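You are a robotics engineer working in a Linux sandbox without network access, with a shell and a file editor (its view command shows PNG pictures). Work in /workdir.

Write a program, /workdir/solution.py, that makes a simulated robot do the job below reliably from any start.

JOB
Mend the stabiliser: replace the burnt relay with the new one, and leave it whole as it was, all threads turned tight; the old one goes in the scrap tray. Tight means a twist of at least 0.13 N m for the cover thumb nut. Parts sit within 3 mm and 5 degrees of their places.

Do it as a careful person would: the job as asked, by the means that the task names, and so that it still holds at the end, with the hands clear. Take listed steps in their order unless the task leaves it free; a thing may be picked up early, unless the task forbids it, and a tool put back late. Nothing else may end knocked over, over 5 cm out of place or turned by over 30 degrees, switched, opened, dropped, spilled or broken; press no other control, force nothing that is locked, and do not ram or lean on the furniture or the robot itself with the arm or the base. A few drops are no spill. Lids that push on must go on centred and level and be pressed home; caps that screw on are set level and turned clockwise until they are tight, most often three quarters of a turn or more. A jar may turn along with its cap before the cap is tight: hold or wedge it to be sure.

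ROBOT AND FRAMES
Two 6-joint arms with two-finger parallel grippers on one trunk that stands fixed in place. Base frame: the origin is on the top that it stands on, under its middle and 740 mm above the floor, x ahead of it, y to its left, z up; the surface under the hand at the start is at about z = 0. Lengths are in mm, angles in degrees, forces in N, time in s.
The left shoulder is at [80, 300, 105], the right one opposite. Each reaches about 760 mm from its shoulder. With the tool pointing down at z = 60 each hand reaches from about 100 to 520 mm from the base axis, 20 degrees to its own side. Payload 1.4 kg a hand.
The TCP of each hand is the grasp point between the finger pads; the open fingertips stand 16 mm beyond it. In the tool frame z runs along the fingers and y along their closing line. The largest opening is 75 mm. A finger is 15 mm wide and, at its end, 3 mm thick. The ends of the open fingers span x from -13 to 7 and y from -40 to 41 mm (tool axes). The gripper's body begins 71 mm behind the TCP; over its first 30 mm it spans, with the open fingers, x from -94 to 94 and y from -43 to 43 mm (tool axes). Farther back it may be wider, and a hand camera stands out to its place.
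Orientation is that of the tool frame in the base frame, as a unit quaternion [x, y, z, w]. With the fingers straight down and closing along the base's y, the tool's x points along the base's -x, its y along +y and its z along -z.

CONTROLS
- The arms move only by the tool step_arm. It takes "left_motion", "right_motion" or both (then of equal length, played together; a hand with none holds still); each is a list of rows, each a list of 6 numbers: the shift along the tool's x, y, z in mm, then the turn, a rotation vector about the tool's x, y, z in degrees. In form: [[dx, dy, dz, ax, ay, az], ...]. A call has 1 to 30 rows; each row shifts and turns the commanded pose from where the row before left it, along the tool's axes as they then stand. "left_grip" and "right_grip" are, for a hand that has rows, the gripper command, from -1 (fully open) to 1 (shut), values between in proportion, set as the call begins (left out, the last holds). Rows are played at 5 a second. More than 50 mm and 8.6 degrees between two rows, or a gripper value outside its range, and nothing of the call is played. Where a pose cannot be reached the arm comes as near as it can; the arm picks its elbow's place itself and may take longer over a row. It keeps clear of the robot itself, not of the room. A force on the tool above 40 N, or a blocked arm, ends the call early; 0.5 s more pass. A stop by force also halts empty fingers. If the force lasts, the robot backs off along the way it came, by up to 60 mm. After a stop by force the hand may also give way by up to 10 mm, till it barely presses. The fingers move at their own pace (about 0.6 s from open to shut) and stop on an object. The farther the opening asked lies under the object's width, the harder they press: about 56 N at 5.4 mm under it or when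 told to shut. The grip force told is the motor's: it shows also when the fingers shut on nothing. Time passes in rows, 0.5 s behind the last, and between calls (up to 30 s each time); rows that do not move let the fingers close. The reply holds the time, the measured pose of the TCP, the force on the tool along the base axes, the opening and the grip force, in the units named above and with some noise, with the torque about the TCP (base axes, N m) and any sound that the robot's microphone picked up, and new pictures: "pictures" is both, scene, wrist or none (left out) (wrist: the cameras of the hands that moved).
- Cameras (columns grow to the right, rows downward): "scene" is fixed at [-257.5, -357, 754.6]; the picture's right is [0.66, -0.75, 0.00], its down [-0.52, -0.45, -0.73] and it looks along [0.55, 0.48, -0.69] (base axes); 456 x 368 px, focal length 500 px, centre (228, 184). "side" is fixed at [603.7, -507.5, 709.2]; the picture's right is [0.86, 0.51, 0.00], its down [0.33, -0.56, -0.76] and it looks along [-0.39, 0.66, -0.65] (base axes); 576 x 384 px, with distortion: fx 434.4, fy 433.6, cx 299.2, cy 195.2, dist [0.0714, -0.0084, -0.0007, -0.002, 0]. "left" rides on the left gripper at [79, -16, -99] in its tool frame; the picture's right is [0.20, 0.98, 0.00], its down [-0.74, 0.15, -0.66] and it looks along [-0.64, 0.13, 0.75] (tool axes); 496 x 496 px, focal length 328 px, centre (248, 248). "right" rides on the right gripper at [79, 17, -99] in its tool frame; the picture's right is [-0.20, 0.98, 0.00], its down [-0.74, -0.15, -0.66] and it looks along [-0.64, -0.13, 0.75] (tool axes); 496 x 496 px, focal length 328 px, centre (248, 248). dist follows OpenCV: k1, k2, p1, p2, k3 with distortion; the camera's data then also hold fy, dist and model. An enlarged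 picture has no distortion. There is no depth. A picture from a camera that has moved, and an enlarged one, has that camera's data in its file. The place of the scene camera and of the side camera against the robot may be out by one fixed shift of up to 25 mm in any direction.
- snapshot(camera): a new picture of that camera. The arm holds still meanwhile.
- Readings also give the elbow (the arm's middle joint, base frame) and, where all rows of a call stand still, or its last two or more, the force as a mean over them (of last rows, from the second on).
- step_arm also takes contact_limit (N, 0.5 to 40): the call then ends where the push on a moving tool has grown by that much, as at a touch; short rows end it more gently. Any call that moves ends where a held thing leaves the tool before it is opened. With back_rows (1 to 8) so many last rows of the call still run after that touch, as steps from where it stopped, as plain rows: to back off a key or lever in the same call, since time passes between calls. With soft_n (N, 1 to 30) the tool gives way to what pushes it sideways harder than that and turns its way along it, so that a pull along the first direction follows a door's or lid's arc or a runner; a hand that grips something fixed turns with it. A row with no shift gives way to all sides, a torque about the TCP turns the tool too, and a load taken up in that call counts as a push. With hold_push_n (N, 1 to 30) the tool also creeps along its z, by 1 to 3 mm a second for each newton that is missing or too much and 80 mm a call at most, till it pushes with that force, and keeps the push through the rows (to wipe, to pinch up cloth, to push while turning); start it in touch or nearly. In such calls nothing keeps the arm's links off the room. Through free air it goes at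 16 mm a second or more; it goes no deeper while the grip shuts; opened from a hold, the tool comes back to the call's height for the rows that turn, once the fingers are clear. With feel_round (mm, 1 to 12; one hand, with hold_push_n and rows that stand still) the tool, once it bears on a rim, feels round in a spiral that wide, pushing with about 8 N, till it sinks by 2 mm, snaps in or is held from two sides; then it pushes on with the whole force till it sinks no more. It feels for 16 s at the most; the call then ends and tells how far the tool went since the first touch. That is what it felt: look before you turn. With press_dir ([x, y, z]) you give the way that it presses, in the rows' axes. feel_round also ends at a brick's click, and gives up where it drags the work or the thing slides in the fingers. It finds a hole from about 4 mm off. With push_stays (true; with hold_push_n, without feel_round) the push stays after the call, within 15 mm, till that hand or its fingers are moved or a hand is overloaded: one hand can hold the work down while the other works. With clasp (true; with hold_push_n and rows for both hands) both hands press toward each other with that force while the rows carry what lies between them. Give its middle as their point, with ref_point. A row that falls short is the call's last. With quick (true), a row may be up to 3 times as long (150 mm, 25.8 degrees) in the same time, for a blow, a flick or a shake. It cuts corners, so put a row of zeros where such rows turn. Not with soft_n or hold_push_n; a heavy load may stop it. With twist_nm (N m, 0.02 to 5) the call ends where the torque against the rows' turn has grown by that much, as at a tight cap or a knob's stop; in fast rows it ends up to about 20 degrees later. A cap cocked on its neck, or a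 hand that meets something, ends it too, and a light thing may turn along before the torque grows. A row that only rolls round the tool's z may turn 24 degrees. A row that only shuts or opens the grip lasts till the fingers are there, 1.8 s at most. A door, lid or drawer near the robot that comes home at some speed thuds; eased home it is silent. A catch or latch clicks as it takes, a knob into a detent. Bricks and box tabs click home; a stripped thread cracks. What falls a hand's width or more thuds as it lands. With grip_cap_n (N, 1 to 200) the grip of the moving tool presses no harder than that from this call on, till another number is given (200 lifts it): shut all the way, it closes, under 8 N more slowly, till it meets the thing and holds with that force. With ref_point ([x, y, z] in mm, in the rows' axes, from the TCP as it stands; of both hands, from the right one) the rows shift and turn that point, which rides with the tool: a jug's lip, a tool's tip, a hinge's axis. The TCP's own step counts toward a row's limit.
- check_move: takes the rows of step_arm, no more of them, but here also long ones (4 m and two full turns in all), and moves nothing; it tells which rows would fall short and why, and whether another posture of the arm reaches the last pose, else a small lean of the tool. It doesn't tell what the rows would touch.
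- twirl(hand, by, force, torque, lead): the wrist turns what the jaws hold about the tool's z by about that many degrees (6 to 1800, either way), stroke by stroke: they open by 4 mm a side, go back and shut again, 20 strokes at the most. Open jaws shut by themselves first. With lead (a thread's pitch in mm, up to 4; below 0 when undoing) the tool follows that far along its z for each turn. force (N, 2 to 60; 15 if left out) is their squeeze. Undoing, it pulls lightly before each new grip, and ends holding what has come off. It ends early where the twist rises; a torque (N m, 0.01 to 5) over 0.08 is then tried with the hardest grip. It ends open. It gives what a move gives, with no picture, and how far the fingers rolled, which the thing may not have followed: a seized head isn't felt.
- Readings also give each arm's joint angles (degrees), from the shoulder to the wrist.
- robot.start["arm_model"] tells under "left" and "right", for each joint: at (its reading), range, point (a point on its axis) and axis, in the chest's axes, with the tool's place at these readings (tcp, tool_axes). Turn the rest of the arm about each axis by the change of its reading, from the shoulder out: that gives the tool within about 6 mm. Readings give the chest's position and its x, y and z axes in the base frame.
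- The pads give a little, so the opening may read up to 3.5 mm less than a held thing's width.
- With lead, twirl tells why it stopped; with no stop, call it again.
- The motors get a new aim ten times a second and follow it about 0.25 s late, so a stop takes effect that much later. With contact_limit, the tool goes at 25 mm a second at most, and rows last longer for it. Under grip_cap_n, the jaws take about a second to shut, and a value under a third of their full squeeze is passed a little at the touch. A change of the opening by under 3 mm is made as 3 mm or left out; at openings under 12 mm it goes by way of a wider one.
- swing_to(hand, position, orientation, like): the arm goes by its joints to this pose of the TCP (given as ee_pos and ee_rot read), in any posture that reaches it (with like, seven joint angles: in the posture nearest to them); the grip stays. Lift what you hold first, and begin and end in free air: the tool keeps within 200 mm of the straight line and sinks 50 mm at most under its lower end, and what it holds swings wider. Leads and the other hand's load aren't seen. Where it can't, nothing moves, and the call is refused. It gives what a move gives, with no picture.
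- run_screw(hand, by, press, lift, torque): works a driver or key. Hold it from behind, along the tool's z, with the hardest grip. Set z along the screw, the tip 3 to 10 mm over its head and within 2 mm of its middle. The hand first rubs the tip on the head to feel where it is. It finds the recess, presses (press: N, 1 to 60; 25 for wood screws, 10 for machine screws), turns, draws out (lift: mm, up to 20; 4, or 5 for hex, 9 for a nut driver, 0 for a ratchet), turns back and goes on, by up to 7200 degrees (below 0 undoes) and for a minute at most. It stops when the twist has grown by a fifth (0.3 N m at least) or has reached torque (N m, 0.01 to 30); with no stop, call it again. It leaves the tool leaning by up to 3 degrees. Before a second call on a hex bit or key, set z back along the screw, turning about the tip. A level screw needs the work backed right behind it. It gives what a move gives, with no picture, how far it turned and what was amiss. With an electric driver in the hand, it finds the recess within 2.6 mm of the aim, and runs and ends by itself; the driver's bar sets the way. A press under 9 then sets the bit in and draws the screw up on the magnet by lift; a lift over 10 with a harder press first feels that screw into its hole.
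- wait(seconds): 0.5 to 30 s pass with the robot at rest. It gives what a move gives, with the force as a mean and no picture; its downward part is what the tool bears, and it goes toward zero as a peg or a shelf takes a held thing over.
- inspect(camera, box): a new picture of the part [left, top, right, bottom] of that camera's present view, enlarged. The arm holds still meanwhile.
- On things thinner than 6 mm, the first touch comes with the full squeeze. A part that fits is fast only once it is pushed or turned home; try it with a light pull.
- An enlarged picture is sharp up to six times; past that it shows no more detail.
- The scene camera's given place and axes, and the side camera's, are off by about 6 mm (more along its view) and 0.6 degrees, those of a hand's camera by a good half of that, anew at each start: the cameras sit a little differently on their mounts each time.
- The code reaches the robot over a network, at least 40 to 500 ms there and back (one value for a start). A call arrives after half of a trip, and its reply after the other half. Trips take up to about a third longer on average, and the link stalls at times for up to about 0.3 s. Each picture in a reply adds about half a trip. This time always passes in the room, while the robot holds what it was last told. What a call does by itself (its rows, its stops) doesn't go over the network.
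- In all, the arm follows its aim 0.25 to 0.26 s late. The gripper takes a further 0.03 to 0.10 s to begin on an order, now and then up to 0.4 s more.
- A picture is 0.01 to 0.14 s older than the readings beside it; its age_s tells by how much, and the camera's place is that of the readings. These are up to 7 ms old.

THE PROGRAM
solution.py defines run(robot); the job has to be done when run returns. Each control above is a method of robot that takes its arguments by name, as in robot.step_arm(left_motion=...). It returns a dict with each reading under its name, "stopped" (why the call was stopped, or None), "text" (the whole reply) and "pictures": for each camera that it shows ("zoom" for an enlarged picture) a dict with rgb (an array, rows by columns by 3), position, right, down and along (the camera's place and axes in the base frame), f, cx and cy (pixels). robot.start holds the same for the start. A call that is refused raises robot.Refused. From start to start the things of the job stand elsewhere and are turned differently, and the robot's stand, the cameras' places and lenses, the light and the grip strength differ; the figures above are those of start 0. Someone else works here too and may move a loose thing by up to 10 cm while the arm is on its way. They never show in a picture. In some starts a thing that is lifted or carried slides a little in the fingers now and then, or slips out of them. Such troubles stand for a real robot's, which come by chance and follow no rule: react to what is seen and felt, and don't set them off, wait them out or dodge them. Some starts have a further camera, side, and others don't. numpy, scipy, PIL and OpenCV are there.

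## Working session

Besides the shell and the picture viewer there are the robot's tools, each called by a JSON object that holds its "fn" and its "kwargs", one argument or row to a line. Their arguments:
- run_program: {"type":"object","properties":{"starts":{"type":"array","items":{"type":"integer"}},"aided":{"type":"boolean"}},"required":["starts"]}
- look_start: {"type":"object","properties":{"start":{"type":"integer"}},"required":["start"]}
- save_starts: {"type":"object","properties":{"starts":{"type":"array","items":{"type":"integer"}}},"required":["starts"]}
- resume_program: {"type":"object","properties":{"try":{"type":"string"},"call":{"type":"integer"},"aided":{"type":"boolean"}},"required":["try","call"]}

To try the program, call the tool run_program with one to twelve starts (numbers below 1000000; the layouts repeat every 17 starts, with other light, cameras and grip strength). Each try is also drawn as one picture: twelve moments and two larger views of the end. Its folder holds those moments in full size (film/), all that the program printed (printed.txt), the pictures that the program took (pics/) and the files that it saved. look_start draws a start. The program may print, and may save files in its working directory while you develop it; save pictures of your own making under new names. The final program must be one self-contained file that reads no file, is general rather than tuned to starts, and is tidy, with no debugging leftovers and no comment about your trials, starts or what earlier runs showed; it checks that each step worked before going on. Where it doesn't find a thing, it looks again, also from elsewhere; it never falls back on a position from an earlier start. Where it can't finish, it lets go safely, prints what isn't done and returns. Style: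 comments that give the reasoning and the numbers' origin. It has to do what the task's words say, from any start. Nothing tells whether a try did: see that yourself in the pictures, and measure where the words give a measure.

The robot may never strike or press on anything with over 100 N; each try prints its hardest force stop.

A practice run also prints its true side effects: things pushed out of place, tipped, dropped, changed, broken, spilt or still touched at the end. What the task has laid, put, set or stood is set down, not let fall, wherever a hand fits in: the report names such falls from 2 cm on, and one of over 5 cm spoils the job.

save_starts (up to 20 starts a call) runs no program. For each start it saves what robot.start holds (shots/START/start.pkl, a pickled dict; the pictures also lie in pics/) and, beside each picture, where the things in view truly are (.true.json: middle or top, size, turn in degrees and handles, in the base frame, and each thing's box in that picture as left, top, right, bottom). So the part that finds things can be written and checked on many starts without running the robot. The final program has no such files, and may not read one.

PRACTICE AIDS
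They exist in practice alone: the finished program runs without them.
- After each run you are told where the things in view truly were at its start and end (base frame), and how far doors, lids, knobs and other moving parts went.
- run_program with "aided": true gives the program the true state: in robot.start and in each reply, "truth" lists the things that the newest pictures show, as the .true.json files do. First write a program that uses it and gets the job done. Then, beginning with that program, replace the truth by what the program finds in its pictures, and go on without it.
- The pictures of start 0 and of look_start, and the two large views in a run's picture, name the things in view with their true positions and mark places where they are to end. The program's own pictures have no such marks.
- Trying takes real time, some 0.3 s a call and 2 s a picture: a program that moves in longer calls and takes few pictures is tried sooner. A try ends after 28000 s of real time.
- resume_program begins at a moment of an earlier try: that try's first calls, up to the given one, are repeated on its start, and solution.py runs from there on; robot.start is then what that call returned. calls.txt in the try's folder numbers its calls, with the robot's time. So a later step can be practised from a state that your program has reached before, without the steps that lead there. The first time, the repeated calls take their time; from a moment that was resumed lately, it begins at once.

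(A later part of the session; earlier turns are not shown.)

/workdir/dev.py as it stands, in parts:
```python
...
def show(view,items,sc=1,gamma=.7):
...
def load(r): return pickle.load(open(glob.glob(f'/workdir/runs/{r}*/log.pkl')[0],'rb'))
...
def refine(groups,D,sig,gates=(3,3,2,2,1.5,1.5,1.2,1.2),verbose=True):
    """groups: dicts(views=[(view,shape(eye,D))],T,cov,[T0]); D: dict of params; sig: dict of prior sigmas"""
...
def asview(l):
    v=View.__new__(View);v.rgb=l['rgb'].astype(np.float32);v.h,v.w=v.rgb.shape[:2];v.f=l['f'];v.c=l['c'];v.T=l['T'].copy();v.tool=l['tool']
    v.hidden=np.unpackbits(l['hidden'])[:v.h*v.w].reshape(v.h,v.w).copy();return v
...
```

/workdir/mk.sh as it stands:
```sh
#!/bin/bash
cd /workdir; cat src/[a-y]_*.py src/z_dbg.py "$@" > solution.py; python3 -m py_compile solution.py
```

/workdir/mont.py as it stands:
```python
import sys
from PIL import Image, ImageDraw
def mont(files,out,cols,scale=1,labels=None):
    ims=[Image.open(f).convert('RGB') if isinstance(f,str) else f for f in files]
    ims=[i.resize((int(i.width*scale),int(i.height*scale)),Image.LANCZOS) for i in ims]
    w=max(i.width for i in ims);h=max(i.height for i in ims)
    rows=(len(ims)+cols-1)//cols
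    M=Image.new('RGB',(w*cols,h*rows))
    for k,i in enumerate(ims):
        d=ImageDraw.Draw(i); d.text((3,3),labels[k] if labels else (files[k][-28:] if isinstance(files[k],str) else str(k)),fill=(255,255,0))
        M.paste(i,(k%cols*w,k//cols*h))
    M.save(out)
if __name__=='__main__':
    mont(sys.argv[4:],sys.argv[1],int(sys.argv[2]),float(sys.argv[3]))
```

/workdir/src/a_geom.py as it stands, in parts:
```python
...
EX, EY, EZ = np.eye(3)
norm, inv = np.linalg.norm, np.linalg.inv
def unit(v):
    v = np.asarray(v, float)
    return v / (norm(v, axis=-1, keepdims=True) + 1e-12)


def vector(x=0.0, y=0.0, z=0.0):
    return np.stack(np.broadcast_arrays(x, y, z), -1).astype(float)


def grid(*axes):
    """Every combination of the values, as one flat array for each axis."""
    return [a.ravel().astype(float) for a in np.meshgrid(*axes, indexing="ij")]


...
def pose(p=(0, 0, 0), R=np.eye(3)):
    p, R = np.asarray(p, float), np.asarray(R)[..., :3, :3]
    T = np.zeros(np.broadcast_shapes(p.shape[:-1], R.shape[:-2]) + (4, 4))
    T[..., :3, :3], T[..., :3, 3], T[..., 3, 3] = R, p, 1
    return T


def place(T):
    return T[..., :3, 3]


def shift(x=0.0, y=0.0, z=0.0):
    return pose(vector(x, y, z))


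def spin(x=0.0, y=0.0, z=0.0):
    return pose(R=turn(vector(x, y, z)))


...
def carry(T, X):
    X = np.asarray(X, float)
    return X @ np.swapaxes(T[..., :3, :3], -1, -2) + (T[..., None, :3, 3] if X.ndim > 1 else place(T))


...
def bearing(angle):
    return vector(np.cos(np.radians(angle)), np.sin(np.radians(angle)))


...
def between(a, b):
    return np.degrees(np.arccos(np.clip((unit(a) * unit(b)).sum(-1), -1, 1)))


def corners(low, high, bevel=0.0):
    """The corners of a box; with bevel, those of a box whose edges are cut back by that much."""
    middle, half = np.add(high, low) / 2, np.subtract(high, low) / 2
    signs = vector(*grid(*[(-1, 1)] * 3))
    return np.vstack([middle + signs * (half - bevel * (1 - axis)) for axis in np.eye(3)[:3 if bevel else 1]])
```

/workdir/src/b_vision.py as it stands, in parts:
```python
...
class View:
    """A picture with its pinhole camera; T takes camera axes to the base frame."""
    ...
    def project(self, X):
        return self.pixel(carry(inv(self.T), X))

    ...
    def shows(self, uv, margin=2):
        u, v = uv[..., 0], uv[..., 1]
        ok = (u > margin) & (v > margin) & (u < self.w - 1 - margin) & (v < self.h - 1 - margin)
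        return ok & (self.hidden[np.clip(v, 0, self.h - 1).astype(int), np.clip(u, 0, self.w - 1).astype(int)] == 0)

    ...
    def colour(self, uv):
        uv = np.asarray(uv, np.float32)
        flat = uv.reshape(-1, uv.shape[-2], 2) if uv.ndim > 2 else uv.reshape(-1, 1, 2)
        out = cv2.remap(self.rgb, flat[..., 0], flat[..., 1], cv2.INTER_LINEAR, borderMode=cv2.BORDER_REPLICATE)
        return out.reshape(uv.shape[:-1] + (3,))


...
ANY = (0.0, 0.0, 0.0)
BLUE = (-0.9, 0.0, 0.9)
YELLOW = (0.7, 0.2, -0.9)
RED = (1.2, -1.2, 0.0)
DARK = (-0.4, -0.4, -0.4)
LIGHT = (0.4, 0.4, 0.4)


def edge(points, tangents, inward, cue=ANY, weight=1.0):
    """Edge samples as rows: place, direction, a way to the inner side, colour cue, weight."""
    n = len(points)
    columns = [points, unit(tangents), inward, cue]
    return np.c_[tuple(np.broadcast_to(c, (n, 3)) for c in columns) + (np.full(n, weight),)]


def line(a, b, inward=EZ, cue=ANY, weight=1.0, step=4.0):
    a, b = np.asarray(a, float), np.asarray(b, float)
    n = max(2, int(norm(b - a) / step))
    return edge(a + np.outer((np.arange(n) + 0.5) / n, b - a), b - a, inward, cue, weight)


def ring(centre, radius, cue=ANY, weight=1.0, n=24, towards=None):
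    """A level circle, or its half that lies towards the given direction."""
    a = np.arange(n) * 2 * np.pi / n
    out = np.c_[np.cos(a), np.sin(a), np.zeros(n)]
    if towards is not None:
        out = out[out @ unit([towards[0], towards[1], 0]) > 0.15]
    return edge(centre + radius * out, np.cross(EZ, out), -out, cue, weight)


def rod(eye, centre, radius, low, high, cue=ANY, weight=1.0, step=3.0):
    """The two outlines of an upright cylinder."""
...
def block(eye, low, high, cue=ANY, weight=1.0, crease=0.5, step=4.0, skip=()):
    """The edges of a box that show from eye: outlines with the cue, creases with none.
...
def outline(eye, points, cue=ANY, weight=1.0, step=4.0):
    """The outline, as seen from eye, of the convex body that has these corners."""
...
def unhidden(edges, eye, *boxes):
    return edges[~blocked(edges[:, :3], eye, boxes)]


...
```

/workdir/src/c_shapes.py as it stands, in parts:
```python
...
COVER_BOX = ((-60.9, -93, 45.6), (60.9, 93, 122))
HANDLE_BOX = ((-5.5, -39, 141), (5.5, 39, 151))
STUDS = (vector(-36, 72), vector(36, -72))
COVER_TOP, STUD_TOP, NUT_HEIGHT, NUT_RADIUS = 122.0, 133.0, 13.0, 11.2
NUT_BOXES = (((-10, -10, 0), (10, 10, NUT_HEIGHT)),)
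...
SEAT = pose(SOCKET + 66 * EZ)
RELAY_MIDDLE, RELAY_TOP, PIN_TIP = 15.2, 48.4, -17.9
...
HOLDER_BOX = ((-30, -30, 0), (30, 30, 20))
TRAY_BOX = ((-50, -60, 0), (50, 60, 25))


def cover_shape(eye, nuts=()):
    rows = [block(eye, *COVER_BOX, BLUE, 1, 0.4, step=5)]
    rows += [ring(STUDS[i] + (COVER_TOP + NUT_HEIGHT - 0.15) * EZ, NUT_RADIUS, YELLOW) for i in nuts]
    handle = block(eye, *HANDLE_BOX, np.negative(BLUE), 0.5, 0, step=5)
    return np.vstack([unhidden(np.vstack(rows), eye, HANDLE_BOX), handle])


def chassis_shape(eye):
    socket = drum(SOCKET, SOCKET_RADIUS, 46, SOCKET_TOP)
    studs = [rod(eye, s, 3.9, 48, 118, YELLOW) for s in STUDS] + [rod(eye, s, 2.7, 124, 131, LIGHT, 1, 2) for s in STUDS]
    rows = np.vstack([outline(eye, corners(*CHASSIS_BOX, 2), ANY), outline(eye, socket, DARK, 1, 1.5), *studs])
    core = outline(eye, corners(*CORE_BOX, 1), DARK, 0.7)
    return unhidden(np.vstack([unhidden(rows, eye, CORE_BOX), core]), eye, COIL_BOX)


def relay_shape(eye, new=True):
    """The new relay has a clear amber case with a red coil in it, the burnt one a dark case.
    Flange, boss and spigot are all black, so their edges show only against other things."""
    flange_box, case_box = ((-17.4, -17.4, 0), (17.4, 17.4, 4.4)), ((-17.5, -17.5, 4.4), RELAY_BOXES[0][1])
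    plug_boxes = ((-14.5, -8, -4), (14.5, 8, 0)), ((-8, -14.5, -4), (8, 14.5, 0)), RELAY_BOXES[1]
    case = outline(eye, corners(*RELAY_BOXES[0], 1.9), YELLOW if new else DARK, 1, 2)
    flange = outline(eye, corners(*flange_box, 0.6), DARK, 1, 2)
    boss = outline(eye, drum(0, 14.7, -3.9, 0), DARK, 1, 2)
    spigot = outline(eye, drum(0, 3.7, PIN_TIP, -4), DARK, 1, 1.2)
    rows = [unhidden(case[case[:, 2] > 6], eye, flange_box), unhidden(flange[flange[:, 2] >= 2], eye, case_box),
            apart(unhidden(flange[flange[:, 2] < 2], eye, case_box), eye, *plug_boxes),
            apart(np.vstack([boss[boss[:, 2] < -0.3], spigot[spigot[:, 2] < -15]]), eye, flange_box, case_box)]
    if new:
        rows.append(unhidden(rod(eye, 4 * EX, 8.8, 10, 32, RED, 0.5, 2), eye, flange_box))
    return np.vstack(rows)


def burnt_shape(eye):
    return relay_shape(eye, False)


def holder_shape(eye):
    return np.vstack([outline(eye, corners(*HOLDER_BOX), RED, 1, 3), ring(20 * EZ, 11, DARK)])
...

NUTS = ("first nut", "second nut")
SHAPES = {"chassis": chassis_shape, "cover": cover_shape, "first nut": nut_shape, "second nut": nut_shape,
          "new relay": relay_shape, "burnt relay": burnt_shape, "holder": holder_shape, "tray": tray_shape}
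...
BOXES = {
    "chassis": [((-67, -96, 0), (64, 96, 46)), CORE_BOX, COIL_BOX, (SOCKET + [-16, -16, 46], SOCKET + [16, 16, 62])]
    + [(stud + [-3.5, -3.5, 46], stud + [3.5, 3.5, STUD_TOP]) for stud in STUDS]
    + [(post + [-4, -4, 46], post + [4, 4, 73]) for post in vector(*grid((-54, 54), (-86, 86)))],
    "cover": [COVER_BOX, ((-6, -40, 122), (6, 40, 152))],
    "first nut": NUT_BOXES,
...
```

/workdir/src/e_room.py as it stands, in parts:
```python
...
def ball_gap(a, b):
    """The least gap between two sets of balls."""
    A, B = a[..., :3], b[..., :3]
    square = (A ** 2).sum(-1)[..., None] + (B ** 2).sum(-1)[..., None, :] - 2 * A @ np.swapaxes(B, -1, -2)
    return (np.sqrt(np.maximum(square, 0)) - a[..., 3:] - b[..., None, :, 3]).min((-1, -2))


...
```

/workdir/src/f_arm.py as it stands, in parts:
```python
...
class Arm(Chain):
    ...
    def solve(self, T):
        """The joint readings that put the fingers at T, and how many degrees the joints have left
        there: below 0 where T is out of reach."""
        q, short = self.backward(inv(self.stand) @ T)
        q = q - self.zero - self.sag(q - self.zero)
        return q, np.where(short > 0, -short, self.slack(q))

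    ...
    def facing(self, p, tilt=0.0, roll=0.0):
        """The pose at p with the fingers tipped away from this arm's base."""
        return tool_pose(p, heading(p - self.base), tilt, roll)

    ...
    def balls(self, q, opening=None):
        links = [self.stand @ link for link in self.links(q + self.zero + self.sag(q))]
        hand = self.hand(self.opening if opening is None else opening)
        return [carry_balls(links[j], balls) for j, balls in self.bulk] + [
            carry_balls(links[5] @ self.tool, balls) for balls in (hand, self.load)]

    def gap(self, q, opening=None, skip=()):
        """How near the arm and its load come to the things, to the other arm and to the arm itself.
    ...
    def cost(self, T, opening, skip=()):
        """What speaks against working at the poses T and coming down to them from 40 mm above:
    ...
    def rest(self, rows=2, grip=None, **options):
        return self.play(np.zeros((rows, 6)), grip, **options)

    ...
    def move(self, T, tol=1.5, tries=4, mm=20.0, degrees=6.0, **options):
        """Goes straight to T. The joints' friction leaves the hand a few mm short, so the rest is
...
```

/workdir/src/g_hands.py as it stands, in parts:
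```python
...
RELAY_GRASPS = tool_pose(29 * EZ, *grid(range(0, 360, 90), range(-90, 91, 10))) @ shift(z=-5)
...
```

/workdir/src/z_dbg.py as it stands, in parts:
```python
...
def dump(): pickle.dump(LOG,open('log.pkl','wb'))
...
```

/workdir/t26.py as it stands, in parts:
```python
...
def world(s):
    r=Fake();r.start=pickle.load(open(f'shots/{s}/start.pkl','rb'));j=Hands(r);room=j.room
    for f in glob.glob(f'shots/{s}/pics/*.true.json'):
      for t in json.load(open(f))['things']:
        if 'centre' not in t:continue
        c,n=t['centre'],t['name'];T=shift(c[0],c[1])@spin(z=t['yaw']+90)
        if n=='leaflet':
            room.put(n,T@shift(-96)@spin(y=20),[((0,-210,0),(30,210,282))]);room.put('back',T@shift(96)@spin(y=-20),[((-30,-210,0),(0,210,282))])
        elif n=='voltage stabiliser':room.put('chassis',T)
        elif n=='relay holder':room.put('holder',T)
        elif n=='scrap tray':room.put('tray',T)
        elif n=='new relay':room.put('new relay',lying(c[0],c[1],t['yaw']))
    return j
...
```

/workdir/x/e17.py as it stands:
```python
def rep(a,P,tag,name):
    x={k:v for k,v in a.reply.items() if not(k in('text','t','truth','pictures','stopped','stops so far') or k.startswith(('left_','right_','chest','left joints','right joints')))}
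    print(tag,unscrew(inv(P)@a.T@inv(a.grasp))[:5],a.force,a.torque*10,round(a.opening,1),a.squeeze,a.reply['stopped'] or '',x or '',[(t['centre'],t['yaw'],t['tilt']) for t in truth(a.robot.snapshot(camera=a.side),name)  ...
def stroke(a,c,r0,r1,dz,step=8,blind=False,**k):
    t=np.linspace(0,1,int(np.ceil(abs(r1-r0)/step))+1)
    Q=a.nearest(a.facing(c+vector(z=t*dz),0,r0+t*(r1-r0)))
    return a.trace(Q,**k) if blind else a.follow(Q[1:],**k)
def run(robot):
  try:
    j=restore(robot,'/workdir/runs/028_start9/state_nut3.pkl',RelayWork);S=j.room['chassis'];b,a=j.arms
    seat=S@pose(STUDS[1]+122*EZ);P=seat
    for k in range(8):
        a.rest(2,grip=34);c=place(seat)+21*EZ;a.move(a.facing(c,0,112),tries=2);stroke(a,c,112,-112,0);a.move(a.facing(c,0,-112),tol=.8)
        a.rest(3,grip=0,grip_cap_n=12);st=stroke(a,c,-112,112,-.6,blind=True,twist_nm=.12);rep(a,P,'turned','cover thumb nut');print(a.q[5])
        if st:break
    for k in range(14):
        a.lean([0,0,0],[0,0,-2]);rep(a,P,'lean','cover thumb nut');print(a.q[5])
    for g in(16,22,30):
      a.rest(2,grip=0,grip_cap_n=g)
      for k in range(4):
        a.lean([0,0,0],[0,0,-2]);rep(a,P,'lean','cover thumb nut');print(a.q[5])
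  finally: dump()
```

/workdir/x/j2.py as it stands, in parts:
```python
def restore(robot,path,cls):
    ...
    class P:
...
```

```bash
cd /workdir && head -16 runs/029*/printed.txt | cut -c1-600
```

```text
turned [ 1.7 -4.8  1.7 -0.2 -0. ] [4.5 4.2 2.7] [-1.4 -0.5  0.7] 19.9 15.8   [([289.0, -62.0, 132.0], 3.0, 0)]
102.0
turned [ 0.8 -3.9  1.  -0.2 -0.2] [2.7 2.1 2.1] [ 0.7 -2.4  0.4] 19.9 15.5   [([289.0, -62.0, 131.0], 139.0, 0)]
101.9
turned [ 1.5 -5.   1.4  0.2  0.1] [-1.4  0.   0.9] [ 0.2 -1.8  0.6] 19.9 12.1   [([289.0, -62.0, 130.0], -86.0, 0)]
101.2
turned [ 0.4 -2.7  1.7 -0.1 -0.3] [3.5 2.3 3.6] [-0.2 -1.4  0.8] 20.2 11.4   [([289.0, -62.0, 130.0], 49.0, 0)]
101.9
turned [ 0.5 -3.4  3.5 -0.5 -0.6] [1.4 1.1 3.4] [-0.5 -1.7  0.5] 19.7 15.3   [([289.0, -62.0, 129.0], -177.0, 0)]
102.0
turned [ 1.7 -3.   1.4  0.6 -0.4] [-3.  -2.1 -0.5] [-0.7  0.  -0.4] 20.6 9.5 stopped in row 26 (right hand): the torque grew by the amount asked; the commanded pose is now the measured one {'stopped in row 26 (right hand)': 'the torque grew by the amount asked; the commanded pose is now the measured one'} [([289.0, -62.0, 129.0], -9.0, 0)]
73.7
lean [ 2.  -2.7  1.5  0.7 -0.3] [0.7 0.9 1.2] [ 0.3 -0.6  1.6] 20.4 10.0   [([289.0, -62.0, 129.0], -9.0, 0)]
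74.0
lean [ 2.  -2.8  1.5  0.4 -0.4] [-0.1  1.7  1.4] [ 0.3 -0.7  1.4] 20.6 9.7   [([289.0, -62.0, 129.0], -9.0, 0)]
75.6
```

```bash
cd /workdir && python3 - <<'EOF'
s=open('x/e16.py').read().split('def run(')[0]
s+='''def run(robot):
  try:
    j=restore(robot,'/workdir/runs/028_start9/state_nut3.pkl',RelayWork);S=j.room['chassis'];b,a=j.arms
    seat=S@pose(STUDS[1]+122*EZ);P=seat
    for k in range(8):
        a.rest(2,grip=34);c=place(seat)+20*EZ;a.move(a.facing(c,0,112),tries=2);stroke(a,c,112,-112,0);a.move(a.facing(c,0,-112),tol=.8)
        a.rest(3,grip=0,grip_cap_n=30);st=stroke(a,c,-112,112,-.6,blind=True,twist_nm=.12);rep(a,P,'turned','cover thumb nut');print(a.q[5])
        if st:break
    for tw in(.15,.25,.25,.35,.5,.8):
        a.rest(2,grip=34);stroke(a,c,a.q[5],0,0);a.move(a.facing(c,0,0),tol=.8);a.rest(3,grip=0,grip_cap_n=200);q0=a.q[5]
        st=stroke(a,c,0,24,0,step=.8,blind=True,twist_nm=tw);rep(a,P,tw,'cover thumb nut');print(a.q[5]-q0)
  finally: dump()
'''
open('x/e17.py','w').write(s.replace("a.reply['stopped'] or ''","(a.reply['stopped'] or '')[:50]").replace("k.startswith(('left_'","k.startswith(('stopped','left_'"))
EOF
./mk.sh x/j2.py x/e17.py
```

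```text
(no output)
```

{"fn": "resume_program", "kwargs": {
  "try": "028_start9",
  "call": 552,
  "aided": true
}}

```text
start 9: the program ran to its end; ended at 1061 s after 97 calls; force stops 0; side effects: wj cover nut is still touched; picture: runs/030_start9/film.png
truly, at the start (base frame, mm): stabiliser cover middle [253.0, 10.0, 99.0], turned -90.0 degrees; new relay middle [303.0, 280.0, 18.0], turned 1.0 degrees; cover thumb nut middle [289.0, -62.0, 129.0], turned -90.0 degrees; cover thumb nut middle [217.0, 82.0, 129.0], turned -90.0 degrees; scrap top [238.0, -220.0, 4.0], turned -90.0 degrees; scrap tray middle [238.0, -220.0, 13.0], turned -90.0 degrees; relay holder middle [223.0, 210.0, 10.0], turned -90.0 degrees; voltage stabiliser middle [253.0, 10.0, 67.0], turned -90.0 degrees; leaflet middle [601.0, -28.0, 133.0], turned -97.0 degrees
truly, at the end (base frame, mm): stabiliser cover middle [254.0, 11.0, 99.0], turned -90.0 degrees; cover thumb nut middle [289.0, -62.0, 128.0], turned -37.0 degrees; cover thumb nut middle [201.0, 400.0, 7.0], turned -21.0 degrees; burnt relay middle [227.0, -236.0, 27.0], turned 46.0 degrees; scrap top [237.0, -222.0, 4.0], turned -89.0 degrees; voltage stabiliser middle [253.0, 10.0, 67.0], turned -90.0 degrees; scrap tray middle [237.0, -222.0, 13.0], turned -89.0 degrees; relay holder middle [224.0, 211.0, 10.0], turned -90.0 degrees; leaflet middle [601.0, -28.0, 133.0], turned -97.0 degrees
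turned [ 1.5 -4.3  0.8  0.2 -0.4] [3.7 1.7 2.5] [-1.3 -1.4  0.5] 19.7 25.2   [([289.0, -62.0, 132.0], 3.0, 0)]
101.6
turned [ 1.7 -4.6  0.4  0.4 -0.3] [1.1 1.2 0.2] [-1.4 -1.1  0.9] 19.7 25.9   [([289.0, -62.0, 131.0], 139.0, 0)]
101.3
turned [ 0.9 -4.   0.7  0.1 -0.3] [2.7 3.3 3.2] [-1.2 -0.6  0.6] 19.7 26.1   [([289.0, -62.0, 130.0], -87.0, 0)]
102.3
turned [ 1.2 -3.8  1.   0.1  0. ] [2.5 1.6 3. ] [-0.1 -2.1  0.6] 19.7 25.9   [([289.0, -62.0, 130.0], 49.0, 0)]
101.6
turned [ 1.2 -4.1  2.2 -0.7  0.2] [4.  2.2 2.7] [-0.3 -0.7  0.6] 19.7 26.7   [([289.0, -62.0, 129.0], -177.0, 0)]
102.0
turned [ 3.  -3.9  2.3  0.  -0.5] [-2.1 -0.9 -2.5] [-0.9  0.6 -1. ] 19.7 26.3 stopped in row 25 (right hand): the torque grew by  [([289.0, -62.0, 129.0], -13.0, 0)]
72.5
0.15 [ 2.1  1.   1.8  0.  -0.1] [-0.4  0.2 -0.4] [-0.3  0.7  0. ] 19.9 57.0 stopped in row 5 (right hand): the torque grew by   [([289.0, -62.0, 129.0], -14.0, 0)]
0.40000000000000013
0.25 [ 2.6  0.5  1.8  0.1 -0.1] [-0.3  0.2  0.5] [ 0.4  0.7 -0.3] 19.9 56.4 stopped in row 11 (right hand): the torque grew by  [([289.0, -62.0, 129.0], -19.0, 0)]
3.8
0.25 [ 2.1  0.7  1.7 -0.1 -0.1] [-0.9 -0.7  0.2] [-0.9  0.4  0.7] 19.4 57.3 stopped in row 5 (right hand): the torque grew by   [([289.0, -62.0, 129.0], -19.0, 0)]
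0.10000000000000009
0.35 [2.6 0.4 0.9 0.  0.1] [0.3 0.3 0.2] [-2.   0.1  0.6] 19.4 56.7 stopped in row 10 (right hand): the torque grew by  [([289.0, -62.0, 128.0], -22.0, 0)]
2.5
0.5 [ 2.4  0.   1.1 -0.7 -0.5] [ 0.4 -0.9  0.2] [ 2.4  0.9 -0.8] 19.4 57.5 stopped in row 21 (right hand): the torque grew by  [([289.0, -62.0, 128.0], -30.0, 0)]
9.6
0.8 [ 4.8  0.8  0.7 -0.2 -0.6] [2.  1.  1.2] [ 3.  -0.6  6.5] 19.4 56.6   [([289.0, -62.0, 128.0], -37.0, 0)]
16.2
```

```bash
cd /workdir && cat > t30.py <<'EOF'
exec(open('dev.py').read())
L=load('021');ims=[];lab=[]
for i in(3,4,5,6,7,8,9,10,11,0,1,2):
    l=L[i];ims.append(show(asview(l),[(SHAPES[l['tag'].split(':')[1]],l['fit'])],gamma=.6));lab.append(f"{i} {l['tag']}")
mont(ims,'v/a.png',4,.75,lab)
R=pickle.load(open('relayviews.pkl','rb'));print(type(R),len(R),R[0].keys() if isinstance(R[0],dict) else [type(x) for x in R[0]])
EOF
python3 t30.py
```

```text
<class 'list'> 30 [<class 'dev.View'>, <class 'numpy.ndarray'>]
```

View /workdir/v/a.png

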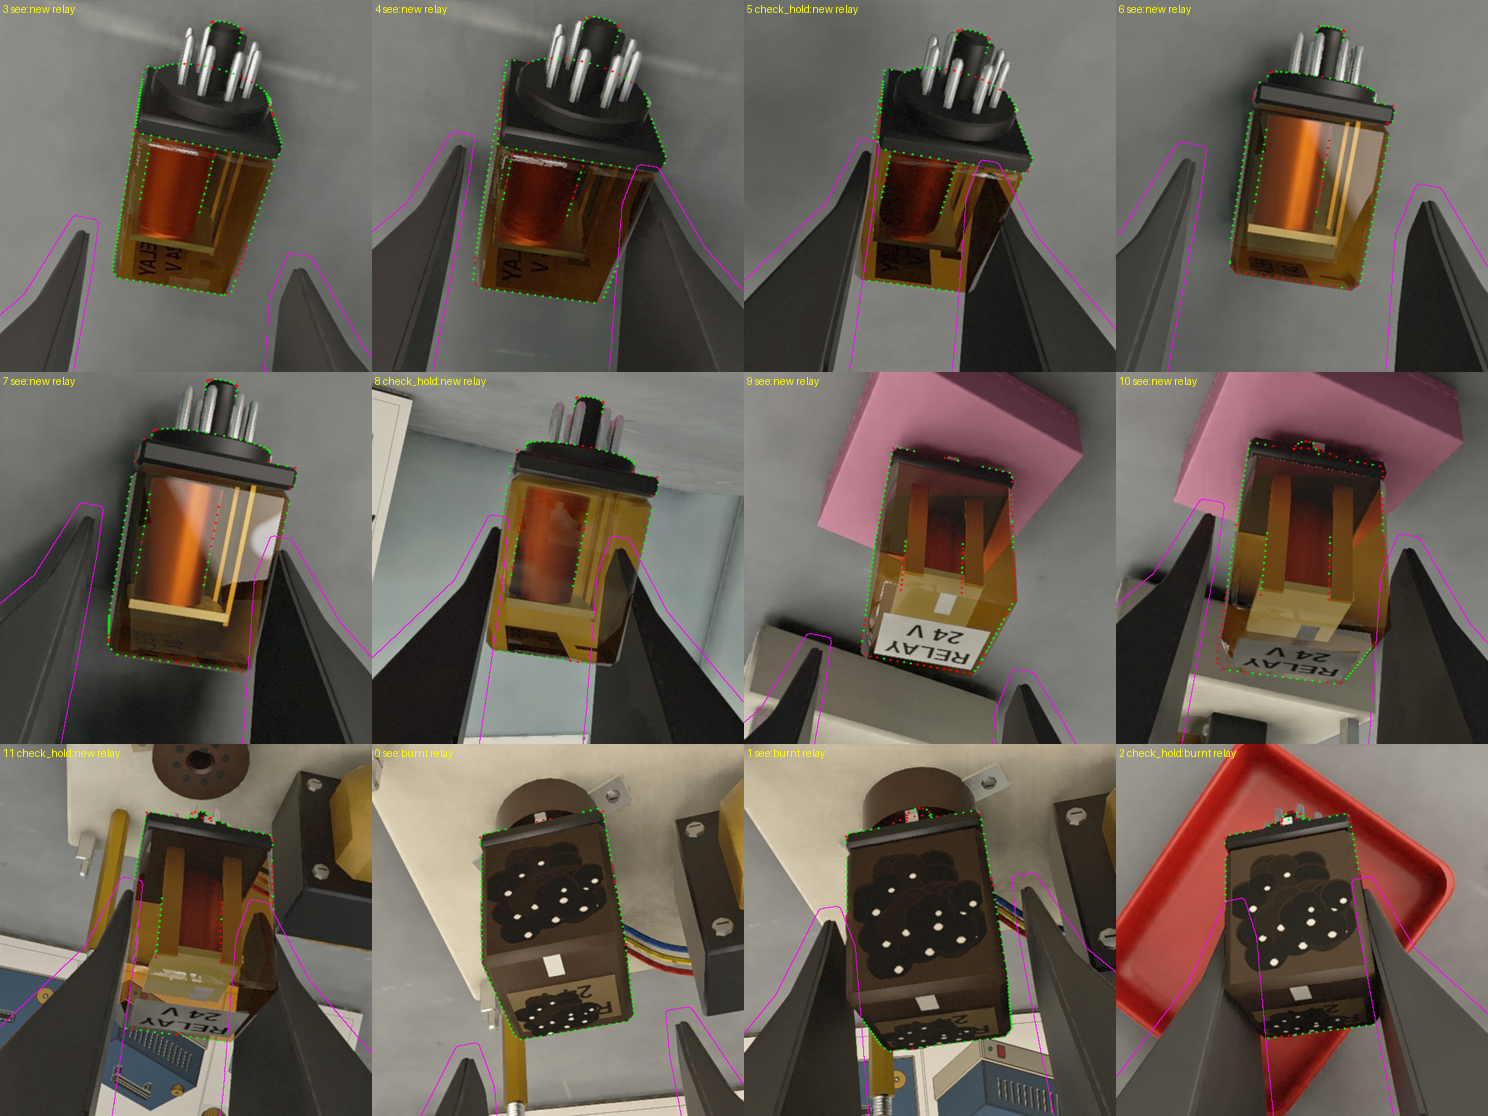

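```bash
cd /workdir && cat > t31.py <<'EOF'
exec(open('dev.py').read())
def rect(v,T,z,half=25,ppm=10,c=(0,0)):
    a=(np.arange(2*half*ppm)+.5)/ppm-half;X,Y=np.meshgrid(a+c[0],a+c[1]);P=np.stack([X,Y,0*X+z],-1)
    im=v.colour(v.project(carry(T,P.reshape(-1,3)).reshape(P.shape)));im=(255*(np.clip(im,0,255)/255)**.6).astype(np.uint8)
    for k in range(-half,half+1,5):
        p=int((k+half)*ppm);cv2.line(im,(p,0),(p,8 if k%10 else 16),(255,255,0));cv2.line(im,(0,p),(8 if k%10 else 16,p),(255,255,0))
    return Image.fromarray(im)
if __name__=='__main__':
  L=load('021');M=load('022');ims=[]
  for i in(0,9):ims.append(rect(asview(L[i]),L[i]['fit'],48.4))
  print([(i,l['tag']) for i,l in enumerate(M)])
  R=pickle.load(open('relayviews.pkl','rb'))
  for v,T in R:
    e=carry(inv(T),place(v.T))
    if unit(e-48*EZ)[2]>.4:ims.append(rect(v,T,48.4))
  print(len(ims));mont(ims[:8],'v/a.png',4,.8)
EOF
python3 t31.py
```

```text
[(0, 'see:chassis'), (1, 'obs'), (2, 'see:chassis'), (3, 'own'), (4, 'obs'), (5, 'obs'), (6, 'obs'), (7, 'obs'), (8, 'obs')]
4
```

View /workdir/v/a.png

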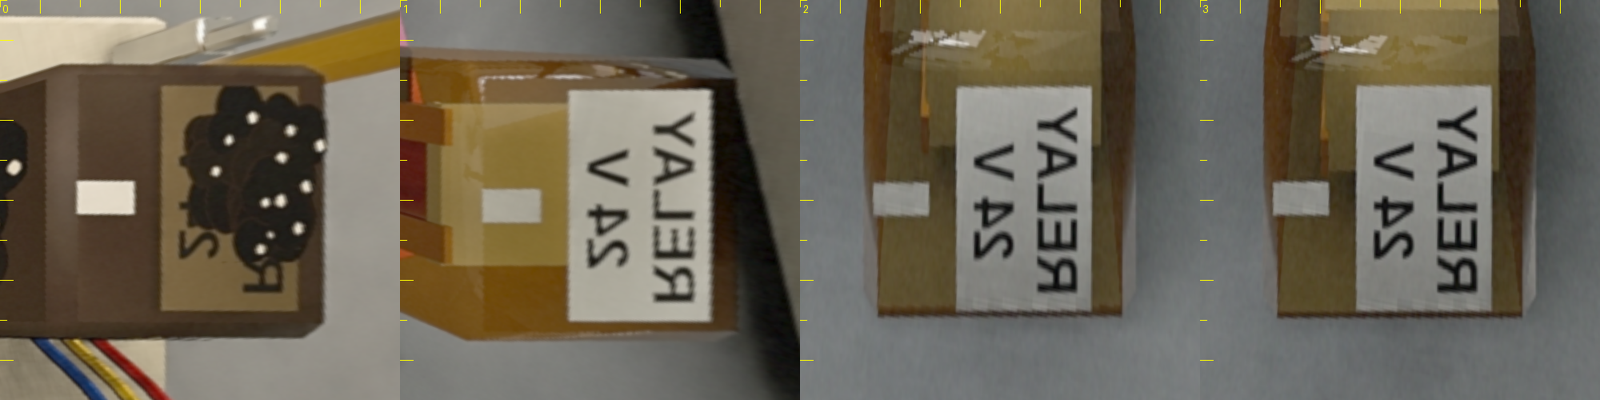

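```bash
cd /workdir && cat > t32.py <<'EOF'
exec(open('t26.py').read().split("if __name__")[0])
def why(a,T,op,skip):
    q,sl=a.solve(T);B=a.balls(q,op);out={}
    for n in list(a.room.things)+['table']:
        if n in skip:continue
        sk=[k for k in list(a.room.things)+['table'] if k!=n]
        g=[float(a.room.gap(b,sk))-(12 if i<3 else 0) if len(b) and not(i==0 and n==a.side) else 99 for i,b in enumerate(B)]
        if min(g)<3:out[n]=('ufwhl'[int(np.argmin(g))],round(min(g),1))
    return round(float(sl),1),out,round(float(ball_gap(B[3],B[0])),1)
for s in(6,13,16):
    j=world(s);R=j.room['new relay'];print(s,{n:np.int32(place(j.room[n])[:2]).tolist() for n in j.room.things if n in BOXES or n=='leaflet'})
    for a in j.arms:
        for g in RELAY_GRASPS:
            T=R@g
            if abs(T[2,1])<.3 and T[2,2]<-.3 and a.solve(T)[1]>-3:print('  ',a.side,int(round(between(g[:3,2],-EZ))),np.int32(g[:3,0]*10),why(a,T,50,('new relay',)))
    st=j.room['holder']@shift(z=24)@spin(z=np.arange(0,360,15))
    for a in j.arms:
        c=a.cost((st[:,None]@RELAY_GRASPS),50,('new relay',));b=np.round(between(RELAY_GRASPS[:,:3,2],-EZ))
        print('  holder',a.side,{int(x):int(np.isfinite(c[:,b==x]).sum()) for x in np.unique(b)})
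        c=a.cost(j.room['chassis']@SEAT@RELAY_GRASPS,50,('new relay',));print('  seat',a.side,b[np.isfinite(c)])
EOF
python3 t32.py
```

```text
6 {'new relay': [40, 114], 'tray': [238, -320], 'chassis': [253, -90], 'holder': [223, 110], 'leaflet': [437, -1]}
   left 50 [ 0 -6 -7] (3.1, {'foot': ('h', -36.8), 'mast': ('h', -8.4), 'table': ('h', -1.9)}, 62.8)
   left 60 [ 0 -4 -8] (11.3, {'foot': ('h', -32.9), 'mast': ('h', -18.1)}, 70.2)
   left 70 [ 0 -3 -9] (19.7, {'foot': ('h', -35.2), 'mast': ('h', -13.2)}, 73.4)
   left 80 [ 0 -1 -9] (28.0, {'foot': ('h', -37.6), 'mast': ('h', -24.9)}, 69.5)
   left 90 [  0   0 -10] (36.3, {'foot': ('h', -33.6), 'mast': ('h', -18.3)}, 69.8)
   right 90 [ 0  0 10] (23.0, {'foot': ('h', -8.0)}, 140.4)
   right 80 [0 1 9] (37.7, {'foot': ('h', -6.6)}, 163.7)
   right 70 [0 3 9] (52.4, {'foot': ('h', -3.5)}, 174.9)
   right 60 [0 5 8] (57.8, {'foot': ('h', -17.6), 'mast': ('h', -7.6)}, 183.4)
   right 50 [0 6 7] (46.2, {'foot': ('h', -31.1), 'mast': ('h', -18.1)}, 195.7)
   right 40 [0 7 6] (35.3, {'foot': ('h', -36.8), 'mast': ('h', -10.4), 'table': ('h', -0.5)}, 210.6)
   right 30 [0 8 5] (25.5, {'foot': ('h', -35.5), 'mast': ('h', -25.5), 'table': ('h', -24.7)}, 201.2)
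   right 20 [0 9 3] (17.2, {'foot': ('h', -35.6), 'mast': ('h', -16.5), 'table': ('h', -48.4)}, 183.2)
  holder left {0: 64, 10: 120, 20: 108, 30: 92, 40: 84, 50: 64, 60: 40, 70: 0, 80: 0, 90: 0}
  seat left [30. 40. 50. 60. 70. 80. 50. 40. 30. 20. 10. 20.]
  holder right {0: 40, 10: 88, 20: 64, 30: 52, 40: 40, 50: 36, 60: 24, 70: 0, 80: 0, 90: 0}
  seat right [10. 20. 30. 40. 50. 60. 70. 80. 10.  0. 10. 20. 50. 40.]
13 {'new relay': [269, 260], 'holder': [173, 260], 'leaflet': [355, 165], 'chassis': [203, 60], 'tray': [188, -170]}
   left 50 [ 0 -6 -7] (-2.1, {'leaflet': ('f', -64.8), 'back': ('f', -57.2), 'table': ('h', -1.9)}, 57.7)
   left 60 [ 0 -4 -8] (7.2, {'leaflet': ('w', -60.5), 'back': ('f', -62.5)}, 69.2)
   left 70 [ 0 -3 -9] (16.6, {'leaflet': ('w', -45.9), 'back': ('f', -38.5)}, 75.9)
   left 80 [ 0 -1 -9] (26.1, {'leaflet': ('w', -53.5), 'back': ('w', -18.7)}, 76.9)
   left 90 [  0   0 -10] (35.7, {'leaflet': ('w', -20.9), 'back': ('w', 0.3)}, 74.7)
  holder left {0: 44, 10: 80, 20: 52, 30: 48, 40: 20, 50: 16, 60: 0, 70: 0, 80: 0, 90: 0}
  seat left [10. 20. 30. 40. 30. 20. 10.  0. 20.]
  holder right {0: 0, 10: 0, 20: 0, 30: 4, 40: 8, 50: 0, 60: 4, 70: 0, 80: 0, 90: 0}
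  seat right [10. 20. 30.  0. 10. 20. 40. 30. 20. 10.  0. 10.]
16 {'new relay': [109, 167], 'leaflet': [374, -43], 'chassis': [253, -90], 'tray': [238, -320], 'holder': [107, 120]}
   left 20 [ 0 -9 -3] (19.2, {'left': ('h', -7.5), 'holder': ('h', -9.7), 'table': ('w', -64.7)}, 12.5)
   left 30 [ 0 -8 -4] (23.2, {'left': ('h', -11.9), 'holder': ('h', -9.6), 'table': ('h', -36.8)}, 20.1)
   left 40 [ 0 -7 -6] (26.3, {'left': ('h', -2.8), 'holder': ('h', -9.5), 'table': ('h', -19.7)}, 30.3)
   left 50 [ 0 -6 -7] (28.3, {'holder': ('h', -9.4), 'table': ('h', -1.9)}, 42.8)
   left 60 [ 0 -4 -8] (27.1, {'holder': ('h', -9.9)}, 57.6)
   left 70 [ 0 -3 -9] (25.8, {'holder': ('h', -9.8)}, 61.7)
   left 80 [ 0 -1 -9] (25.2, {'holder': ('h', -9.6)}, 62.9)
   left 90 [  0   0 -10] (25.5, {'holder': ('h', -9.5)}, 65.8)
   left 90 [ 0  0 10] (27.7, {'holder': ('h', -9.0)}, 66.4)
   left 80 [0 1 9] (26.5, {'holder': ('h', -9.5)}, 66.4)
   left 70 [0 3 9] (26.0, {'holder': ('h', -9.6)}, 66.8)
   left 60 [0 5 8] (17.2, {'holder': ('h', -9.7)}, 59.4)
   left 50 [0 6 7] (1.3, {'holder': ('h', -9.8)}, 45.8)
   right 40 [ 0 -7 -6] (-2.5, {'left': ('h', -2.8), 'mast': ('f', -55.7), 'holder': ('h', -9.5), 'table': ('h', -19.6)}, 140.9)
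   right 50 [ 0 -6 -7] (5.0, {'mast': ('f', -32.0), 'holder': ('h', -9.4), 'table': ('h', -1.9)}, 160.5)
   right 60 [ 0 -4 -8] (9.7, {'mast': ('f', -15.4), 'holder': ('h', -9.9)}, 178.0)
   right 70 [ 0 -3 -9] (12.7, {'mast': ('f', 2.6), 'holder': ('h', -9.8)}, 189.2)
   right 80 [ 0 -1 -9] (14.4, {'holder': ('h', -9.7)}, 196.1)
   right 90 [  0   0 -10] (15.1, {'holder': ('h', -9.6)}, 197.3)
   right 90 [ 0  0 10] (14.9, {'holder': ('h', -9.0)}, 197.0)
   right 80 [0 1 9] (14.8, {'holder': ('h', -9.5)}, 196.7)
   right 70 [0 3 9] (13.7, {'holder': ('h', -9.6)}, 194.1)
   right 60 [0 5 8] (11.2, {'holder': ('h', -9.7)}, 185.0)
   right 50 [0 6 7] (7.0, {'holder': ('h', -9.8)}, 170.7)
   right 40 [0 7 6] (0.1, {'mast': ('f', -0.8), 'holder': ('h', -9.4), 'table': ('h', -0.5)}, 152.2)
  holder left {0: 68, 10: 112, 20: 104, 30: 84, 40: 68, 50: 60, 60: 20, 70: 0, 80: 0, 90: 0}
  seat left [30. 40. 50. 60. 70. 80. 50. 40. 30. 20. 10. 20.]
  holder right {0: 64, 10: 84, 20: 68, 30: 60, 40: 40, 50: 28, 60: 12, 70: 0, 80: 0, 90: 0}
  seat right [10. 20. 30. 40. 50. 60. 70. 80. 10.  0. 10. 20. 50. 40.]
```

```bash
cd /workdir && cat > t33.py <<'EOF'
exec(open('t26.py').read().split("if __name__")[0])
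import matplotlib;matplotlib.use('Agg');import matplotlib.pyplot as plt
fig,ax=plt.subplots(1,2,figsize=(14,7))
for s in range(17):
    st=pickle.load(open(f'shots/{s}/start.pkl','rb'))
    for cam in('scene','side'):
        p=st['pictures'][cam];rgb=np.log(cv2.GaussianBlur(p['rgb'].astype(np.float32),(0,0),.6)+12);v=View(p)
        x,y=grid(np.arange(-40,400,10),np.arange(-450,450,10));uv=v.project(vector(x,y));tab=np.median(np.log(v.colour(uv[v.shows(uv)])+12),0)
        for t in json.load(open(glob.glob(f'shots/{s}/pics/*{cam}.true.json')[0]))['things']:
            col={'stabiliser cover':'b','new relay':'k','cover thumb nut':'y','scrap tray':'r','relay holder':'m'}.get(t['name'])
            if not col or 'box' not in t:continue
            l,tp,r,b=t['box'];w,h=r-l,b-tp;c=rgb[tp+h//4:b-h//4+1,l+w//4:r-w//4+1].reshape(-1,3)-tab
            if not len(c):continue
            c=c[np.random.default_rng(0).choice(len(c),25)]
            ax[0].plot(c[:,0]-c[:,1],c[:,2]-c[:,1],col+'.',ms=3);ax[1].plot(c[:,0]-c[:,2],c.mean(1),col+'.',ms=3)
ax[0].grid();ax[1].grid();plt.tight_layout();plt.savefig('v/a.png',dpi=80)
EOF
python3 t33.py
```

```text
Traceback (most recent call last):
  File "/workdir/t33.py", line 2, in <module>
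    import matplotlib;matplotlib.use('Agg');import matplotlib.pyplot as plt
    ^^^^^^^^^^^^^^^^^
ModuleNotFoundError: No module named 'matplotlib'
```

View /workdir/v/a.png

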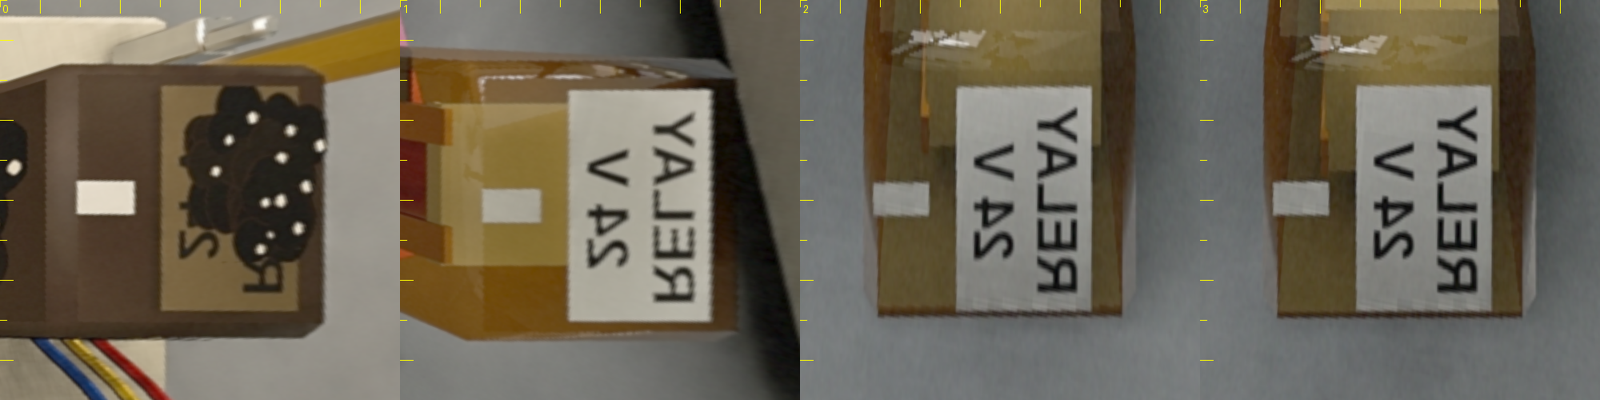

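```bash
cd /workdir && python3 - <<'EOF'
s=open('t33.py').read()
s=s.replace("import matplotlib;matplotlib.use('Agg');import matplotlib.pyplot as plt\nfig,ax=plt.subplots(1,2,figsize=(14,7))","""im=np.full((520,1040,3),255,np.uint8);C=dict(b=(0,0,255),k=(0,0,0),y=(200,170,0),r=(255,0,0),m=(255,0,255))
for k in range(-4,5):
    for o in(0,520):cv2.line(im,(o+260+k*60,0),(o+260+k*60,520),(200,200,200) if k else (0,0,0));cv2.line(im,(o,260+k*60),(o+520,260+k*60),(200,200,200) if k else (0,0,0))
def plot(o,x,y,c):
    for a,b in zip(x,y):cv2.circle(im,(int(o+260+120*a),int(260-120*b)),1,C[c],-1)""")
s=s.replace("ax[0].plot(c[:,0]-c[:,1],c[:,2]-c[:,1],col+'.',ms=3);ax[1].plot(c[:,0]-c[:,2],c.mean(1),col+'.',ms=3)","plot(0,c[:,0]-c[:,1],c[:,2]-c[:,1],col);plot(520,c[:,0]-c[:,2],c.mean(1),col)")
s=s[:s.index("ax[0].grid")]+"Image.fromarray(im).save('v/a.png')\n"
open('t33.py','w').write(s)
EOF
python3 t33.py
```

```text
(no output)
```

View /workdir/v/a.png

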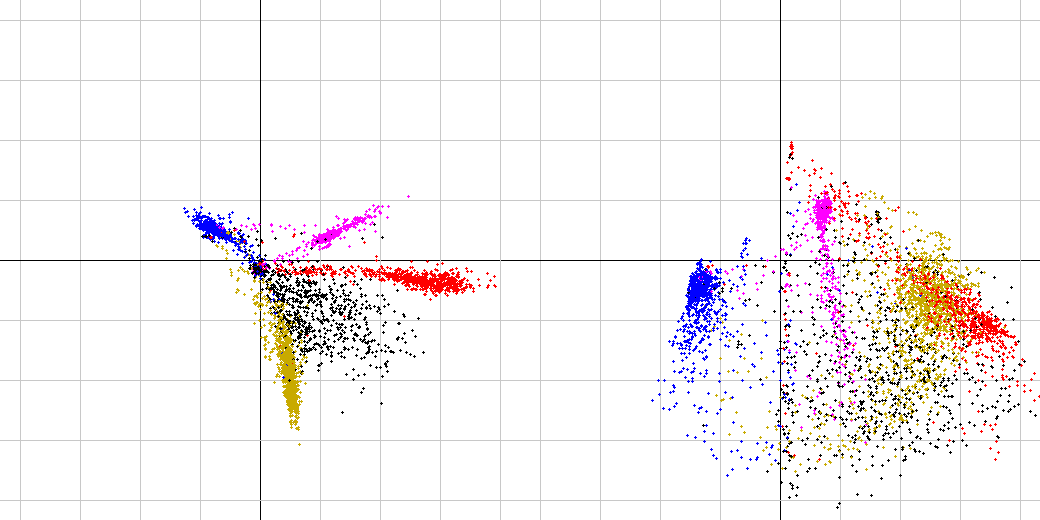

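```bash
cd /workdir && mkdir -p old/src1 && cp src/*.py old/src1/ && git init -q . 2>/dev/null; python3 - <<'EOF'
s=open('src/c_shapes.py').read()
a=s.index('def cover_shape');b=s.index('def chassis_shape')
s=s[:a]+'''def cover_shape(eye, nuts=()):
    """The cover, with these of its two nuts screwed down on it."""
    rows = [block(eye, *COVER_BOX, BLUE, 1, 0.4, step=5)]
    for i, stud in enumerate(STUDS):
        rows.append(ring(stud + (COVER_TOP + NUT_HEIGHT) * EZ, NUT_RADIUS, YELLOW) if i in nuts else
                    ring(stud + COVER_TOP * EZ, HOLE_RADIUS, DARK, 1, 12))
    handle = outline(eye, corners(*HANDLE_BOX, 2), np.negative(BLUE), 0.5, 5)
    return np.vstack([unhidden(np.vstack(rows), eye, HANDLE_BOX), handle])


'''+s[b:]
s=s.replace("COVER_TOP, STUD_TOP, NUT_HEIGHT, NUT_RADIUS = 122.0, 133.0, 13.0, 11.2","COVER_TOP, HOLE_RADIUS, STUD_TOP, NUT_HEIGHT, NUT_RADIUS = 122.0, 4.3, 133.0, 12.9, 11.2")
s=s.replace("NUT_HEIGHT - 0.15","NUT_HEIGHT")
s=s.replace('''    if new:
        rows.append(unhidden(rod(eye, 4 * EX, 8.8, 10, 32, RED, 0.5, 2), eye, flange_box))
    return np.vstack(rows)
''','''    if new:
        rows.append(unhidden(rod(eye, 4 * EX, 8.8, 10, 32, RED, 0.5, 2), eye, flange_box))
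    if unit(eye - RELAY_TOP * EZ)[2] > 0.2:
        # On the top a white mark points to the key; the new relay also has a white label there.
        rows.append(frame((-15.5, -2), (-8.5, 2), RELAY_TOP, WHITE, 1.0))
        if new:
            rows.append(frame((-5.2, -14), (11.8, 14), RELAY_TOP, WHITE, 2.0))
    return np.vstack(rows)
''')
s=s.replace('''NUTS = ("first nut"''','''def leaflet_shape(eye):
    return frame((-LEAFLET[0] / 2, 0), (LEAFLET[0] / 2, LEAFLET[1]), 0, LIGHT, 8)


NUTS = ("first nut"''')
s=s.replace('''TRAY_BOX = ((-50, -60, 0), (50, 60, 25))
''','''# The leaflet stands like a tent. Its frame lies in the middle of its foot, with y up the printed
# face, which leans back by 20 degrees, and z out of it.
LEAFLET, LEAFLET_LEAN = (420.0, 282.0), spin(z=-90) @ spin(x=70)
''')
open('src/c_shapes.py','w').write(s)
s=open('src/b_vision.py').read()
s=s.replace("LIGHT = (0.4, 0.4, 0.4)\n","LIGHT = (0.4, 0.4, 0.4)\nWHITE = (-0.3, 0.0, 1.0)\n")
s=s.replace('''def ring(''','''def frame(low, high, z, cue, step):
    """A level rectangle."""
    points = vector(*np.array([low, (high[0], low[1]), high, (low[0], high[1])]).T, z)
    return np.vstack([line(a, b, np.cross(EZ, b - a), cue, 1, step) for a, b in zip(points, np.roll(points, -1, 0))])


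def ring(''')
s=s.replace('''def ring(centre, radius, cue=ANY, weight=1.0, n=24, towards=None):
    """A level circle, or its half that lies towards the given direction."""
    a = np.arange(n) * 2 * np.pi / n
    out = np.c_[np.cos(a), np.sin(a), np.zeros(n)]
    if towards is not None:
        out = out[out @ unit([towards[0], towards[1], 0]) > 0.15]
''','''def ring(centre, radius, cue=ANY, weight=1.0, n=24):
    """A level circle."""
    out = bearing(np.arange(n) * 360 / n)
''')
s=s.replace("columns = [points, unit(tangents), inward, cue]","columns = [points, unit(tangents), unit(inward), cue]")
open('src/b_vision.py','w').write(s)
EOF
cat > t34.py <<'EOF'
exec(open('dev.py').read())
G=[]
def shp(eye,D,nuts=()):
    HB=((-D['hw'],-D['hl'],D['h0']),(D['hw'],D['hl'],D['h1']))
    rows=[block(eye,*COVER_BOX,BLUE,1,.4,step=5)]+[ring(s+122*EZ,D['r'],DARK,1,12) for s in STUDS]
    return np.vstack([unhidden(np.vstack(rows),eye,HANDLE_BOX),outline(eye,corners(*HB,D['b']),np.negative(BLUE),.5,5)])
for r in('026','027'):
    for l in load(r):
        if l.get('quality',0)>.7:
            v=asview(l);G.append(dict(views=[(v,shp)],T=l['fit'],cov=np.diag([1.5,1.5,1,.5,.5,.5])**2))
D=refine(G,dict(hw=7,hl=40,h0=140,h1=152,b=2,r=4.3),dict(hw=1,hl=2,h0=1,h1=1,b=1,r=.5),gates=(6,5,4,3,3,2,2,1.5))
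mont([show(g['views'][0][0],[(lambda e:shp(e,D),g['T'])]) for g in G[-6:]],'v/a.png',3,.9)
EOF
python3 t34.py
```

```text
rms 0.208 hw=6.83(0.12) hl=40.47(0.63) h0=139.95(0.43) h1=151.80(0.37) b=2.04(0.53) r=4.26(0.04)
```

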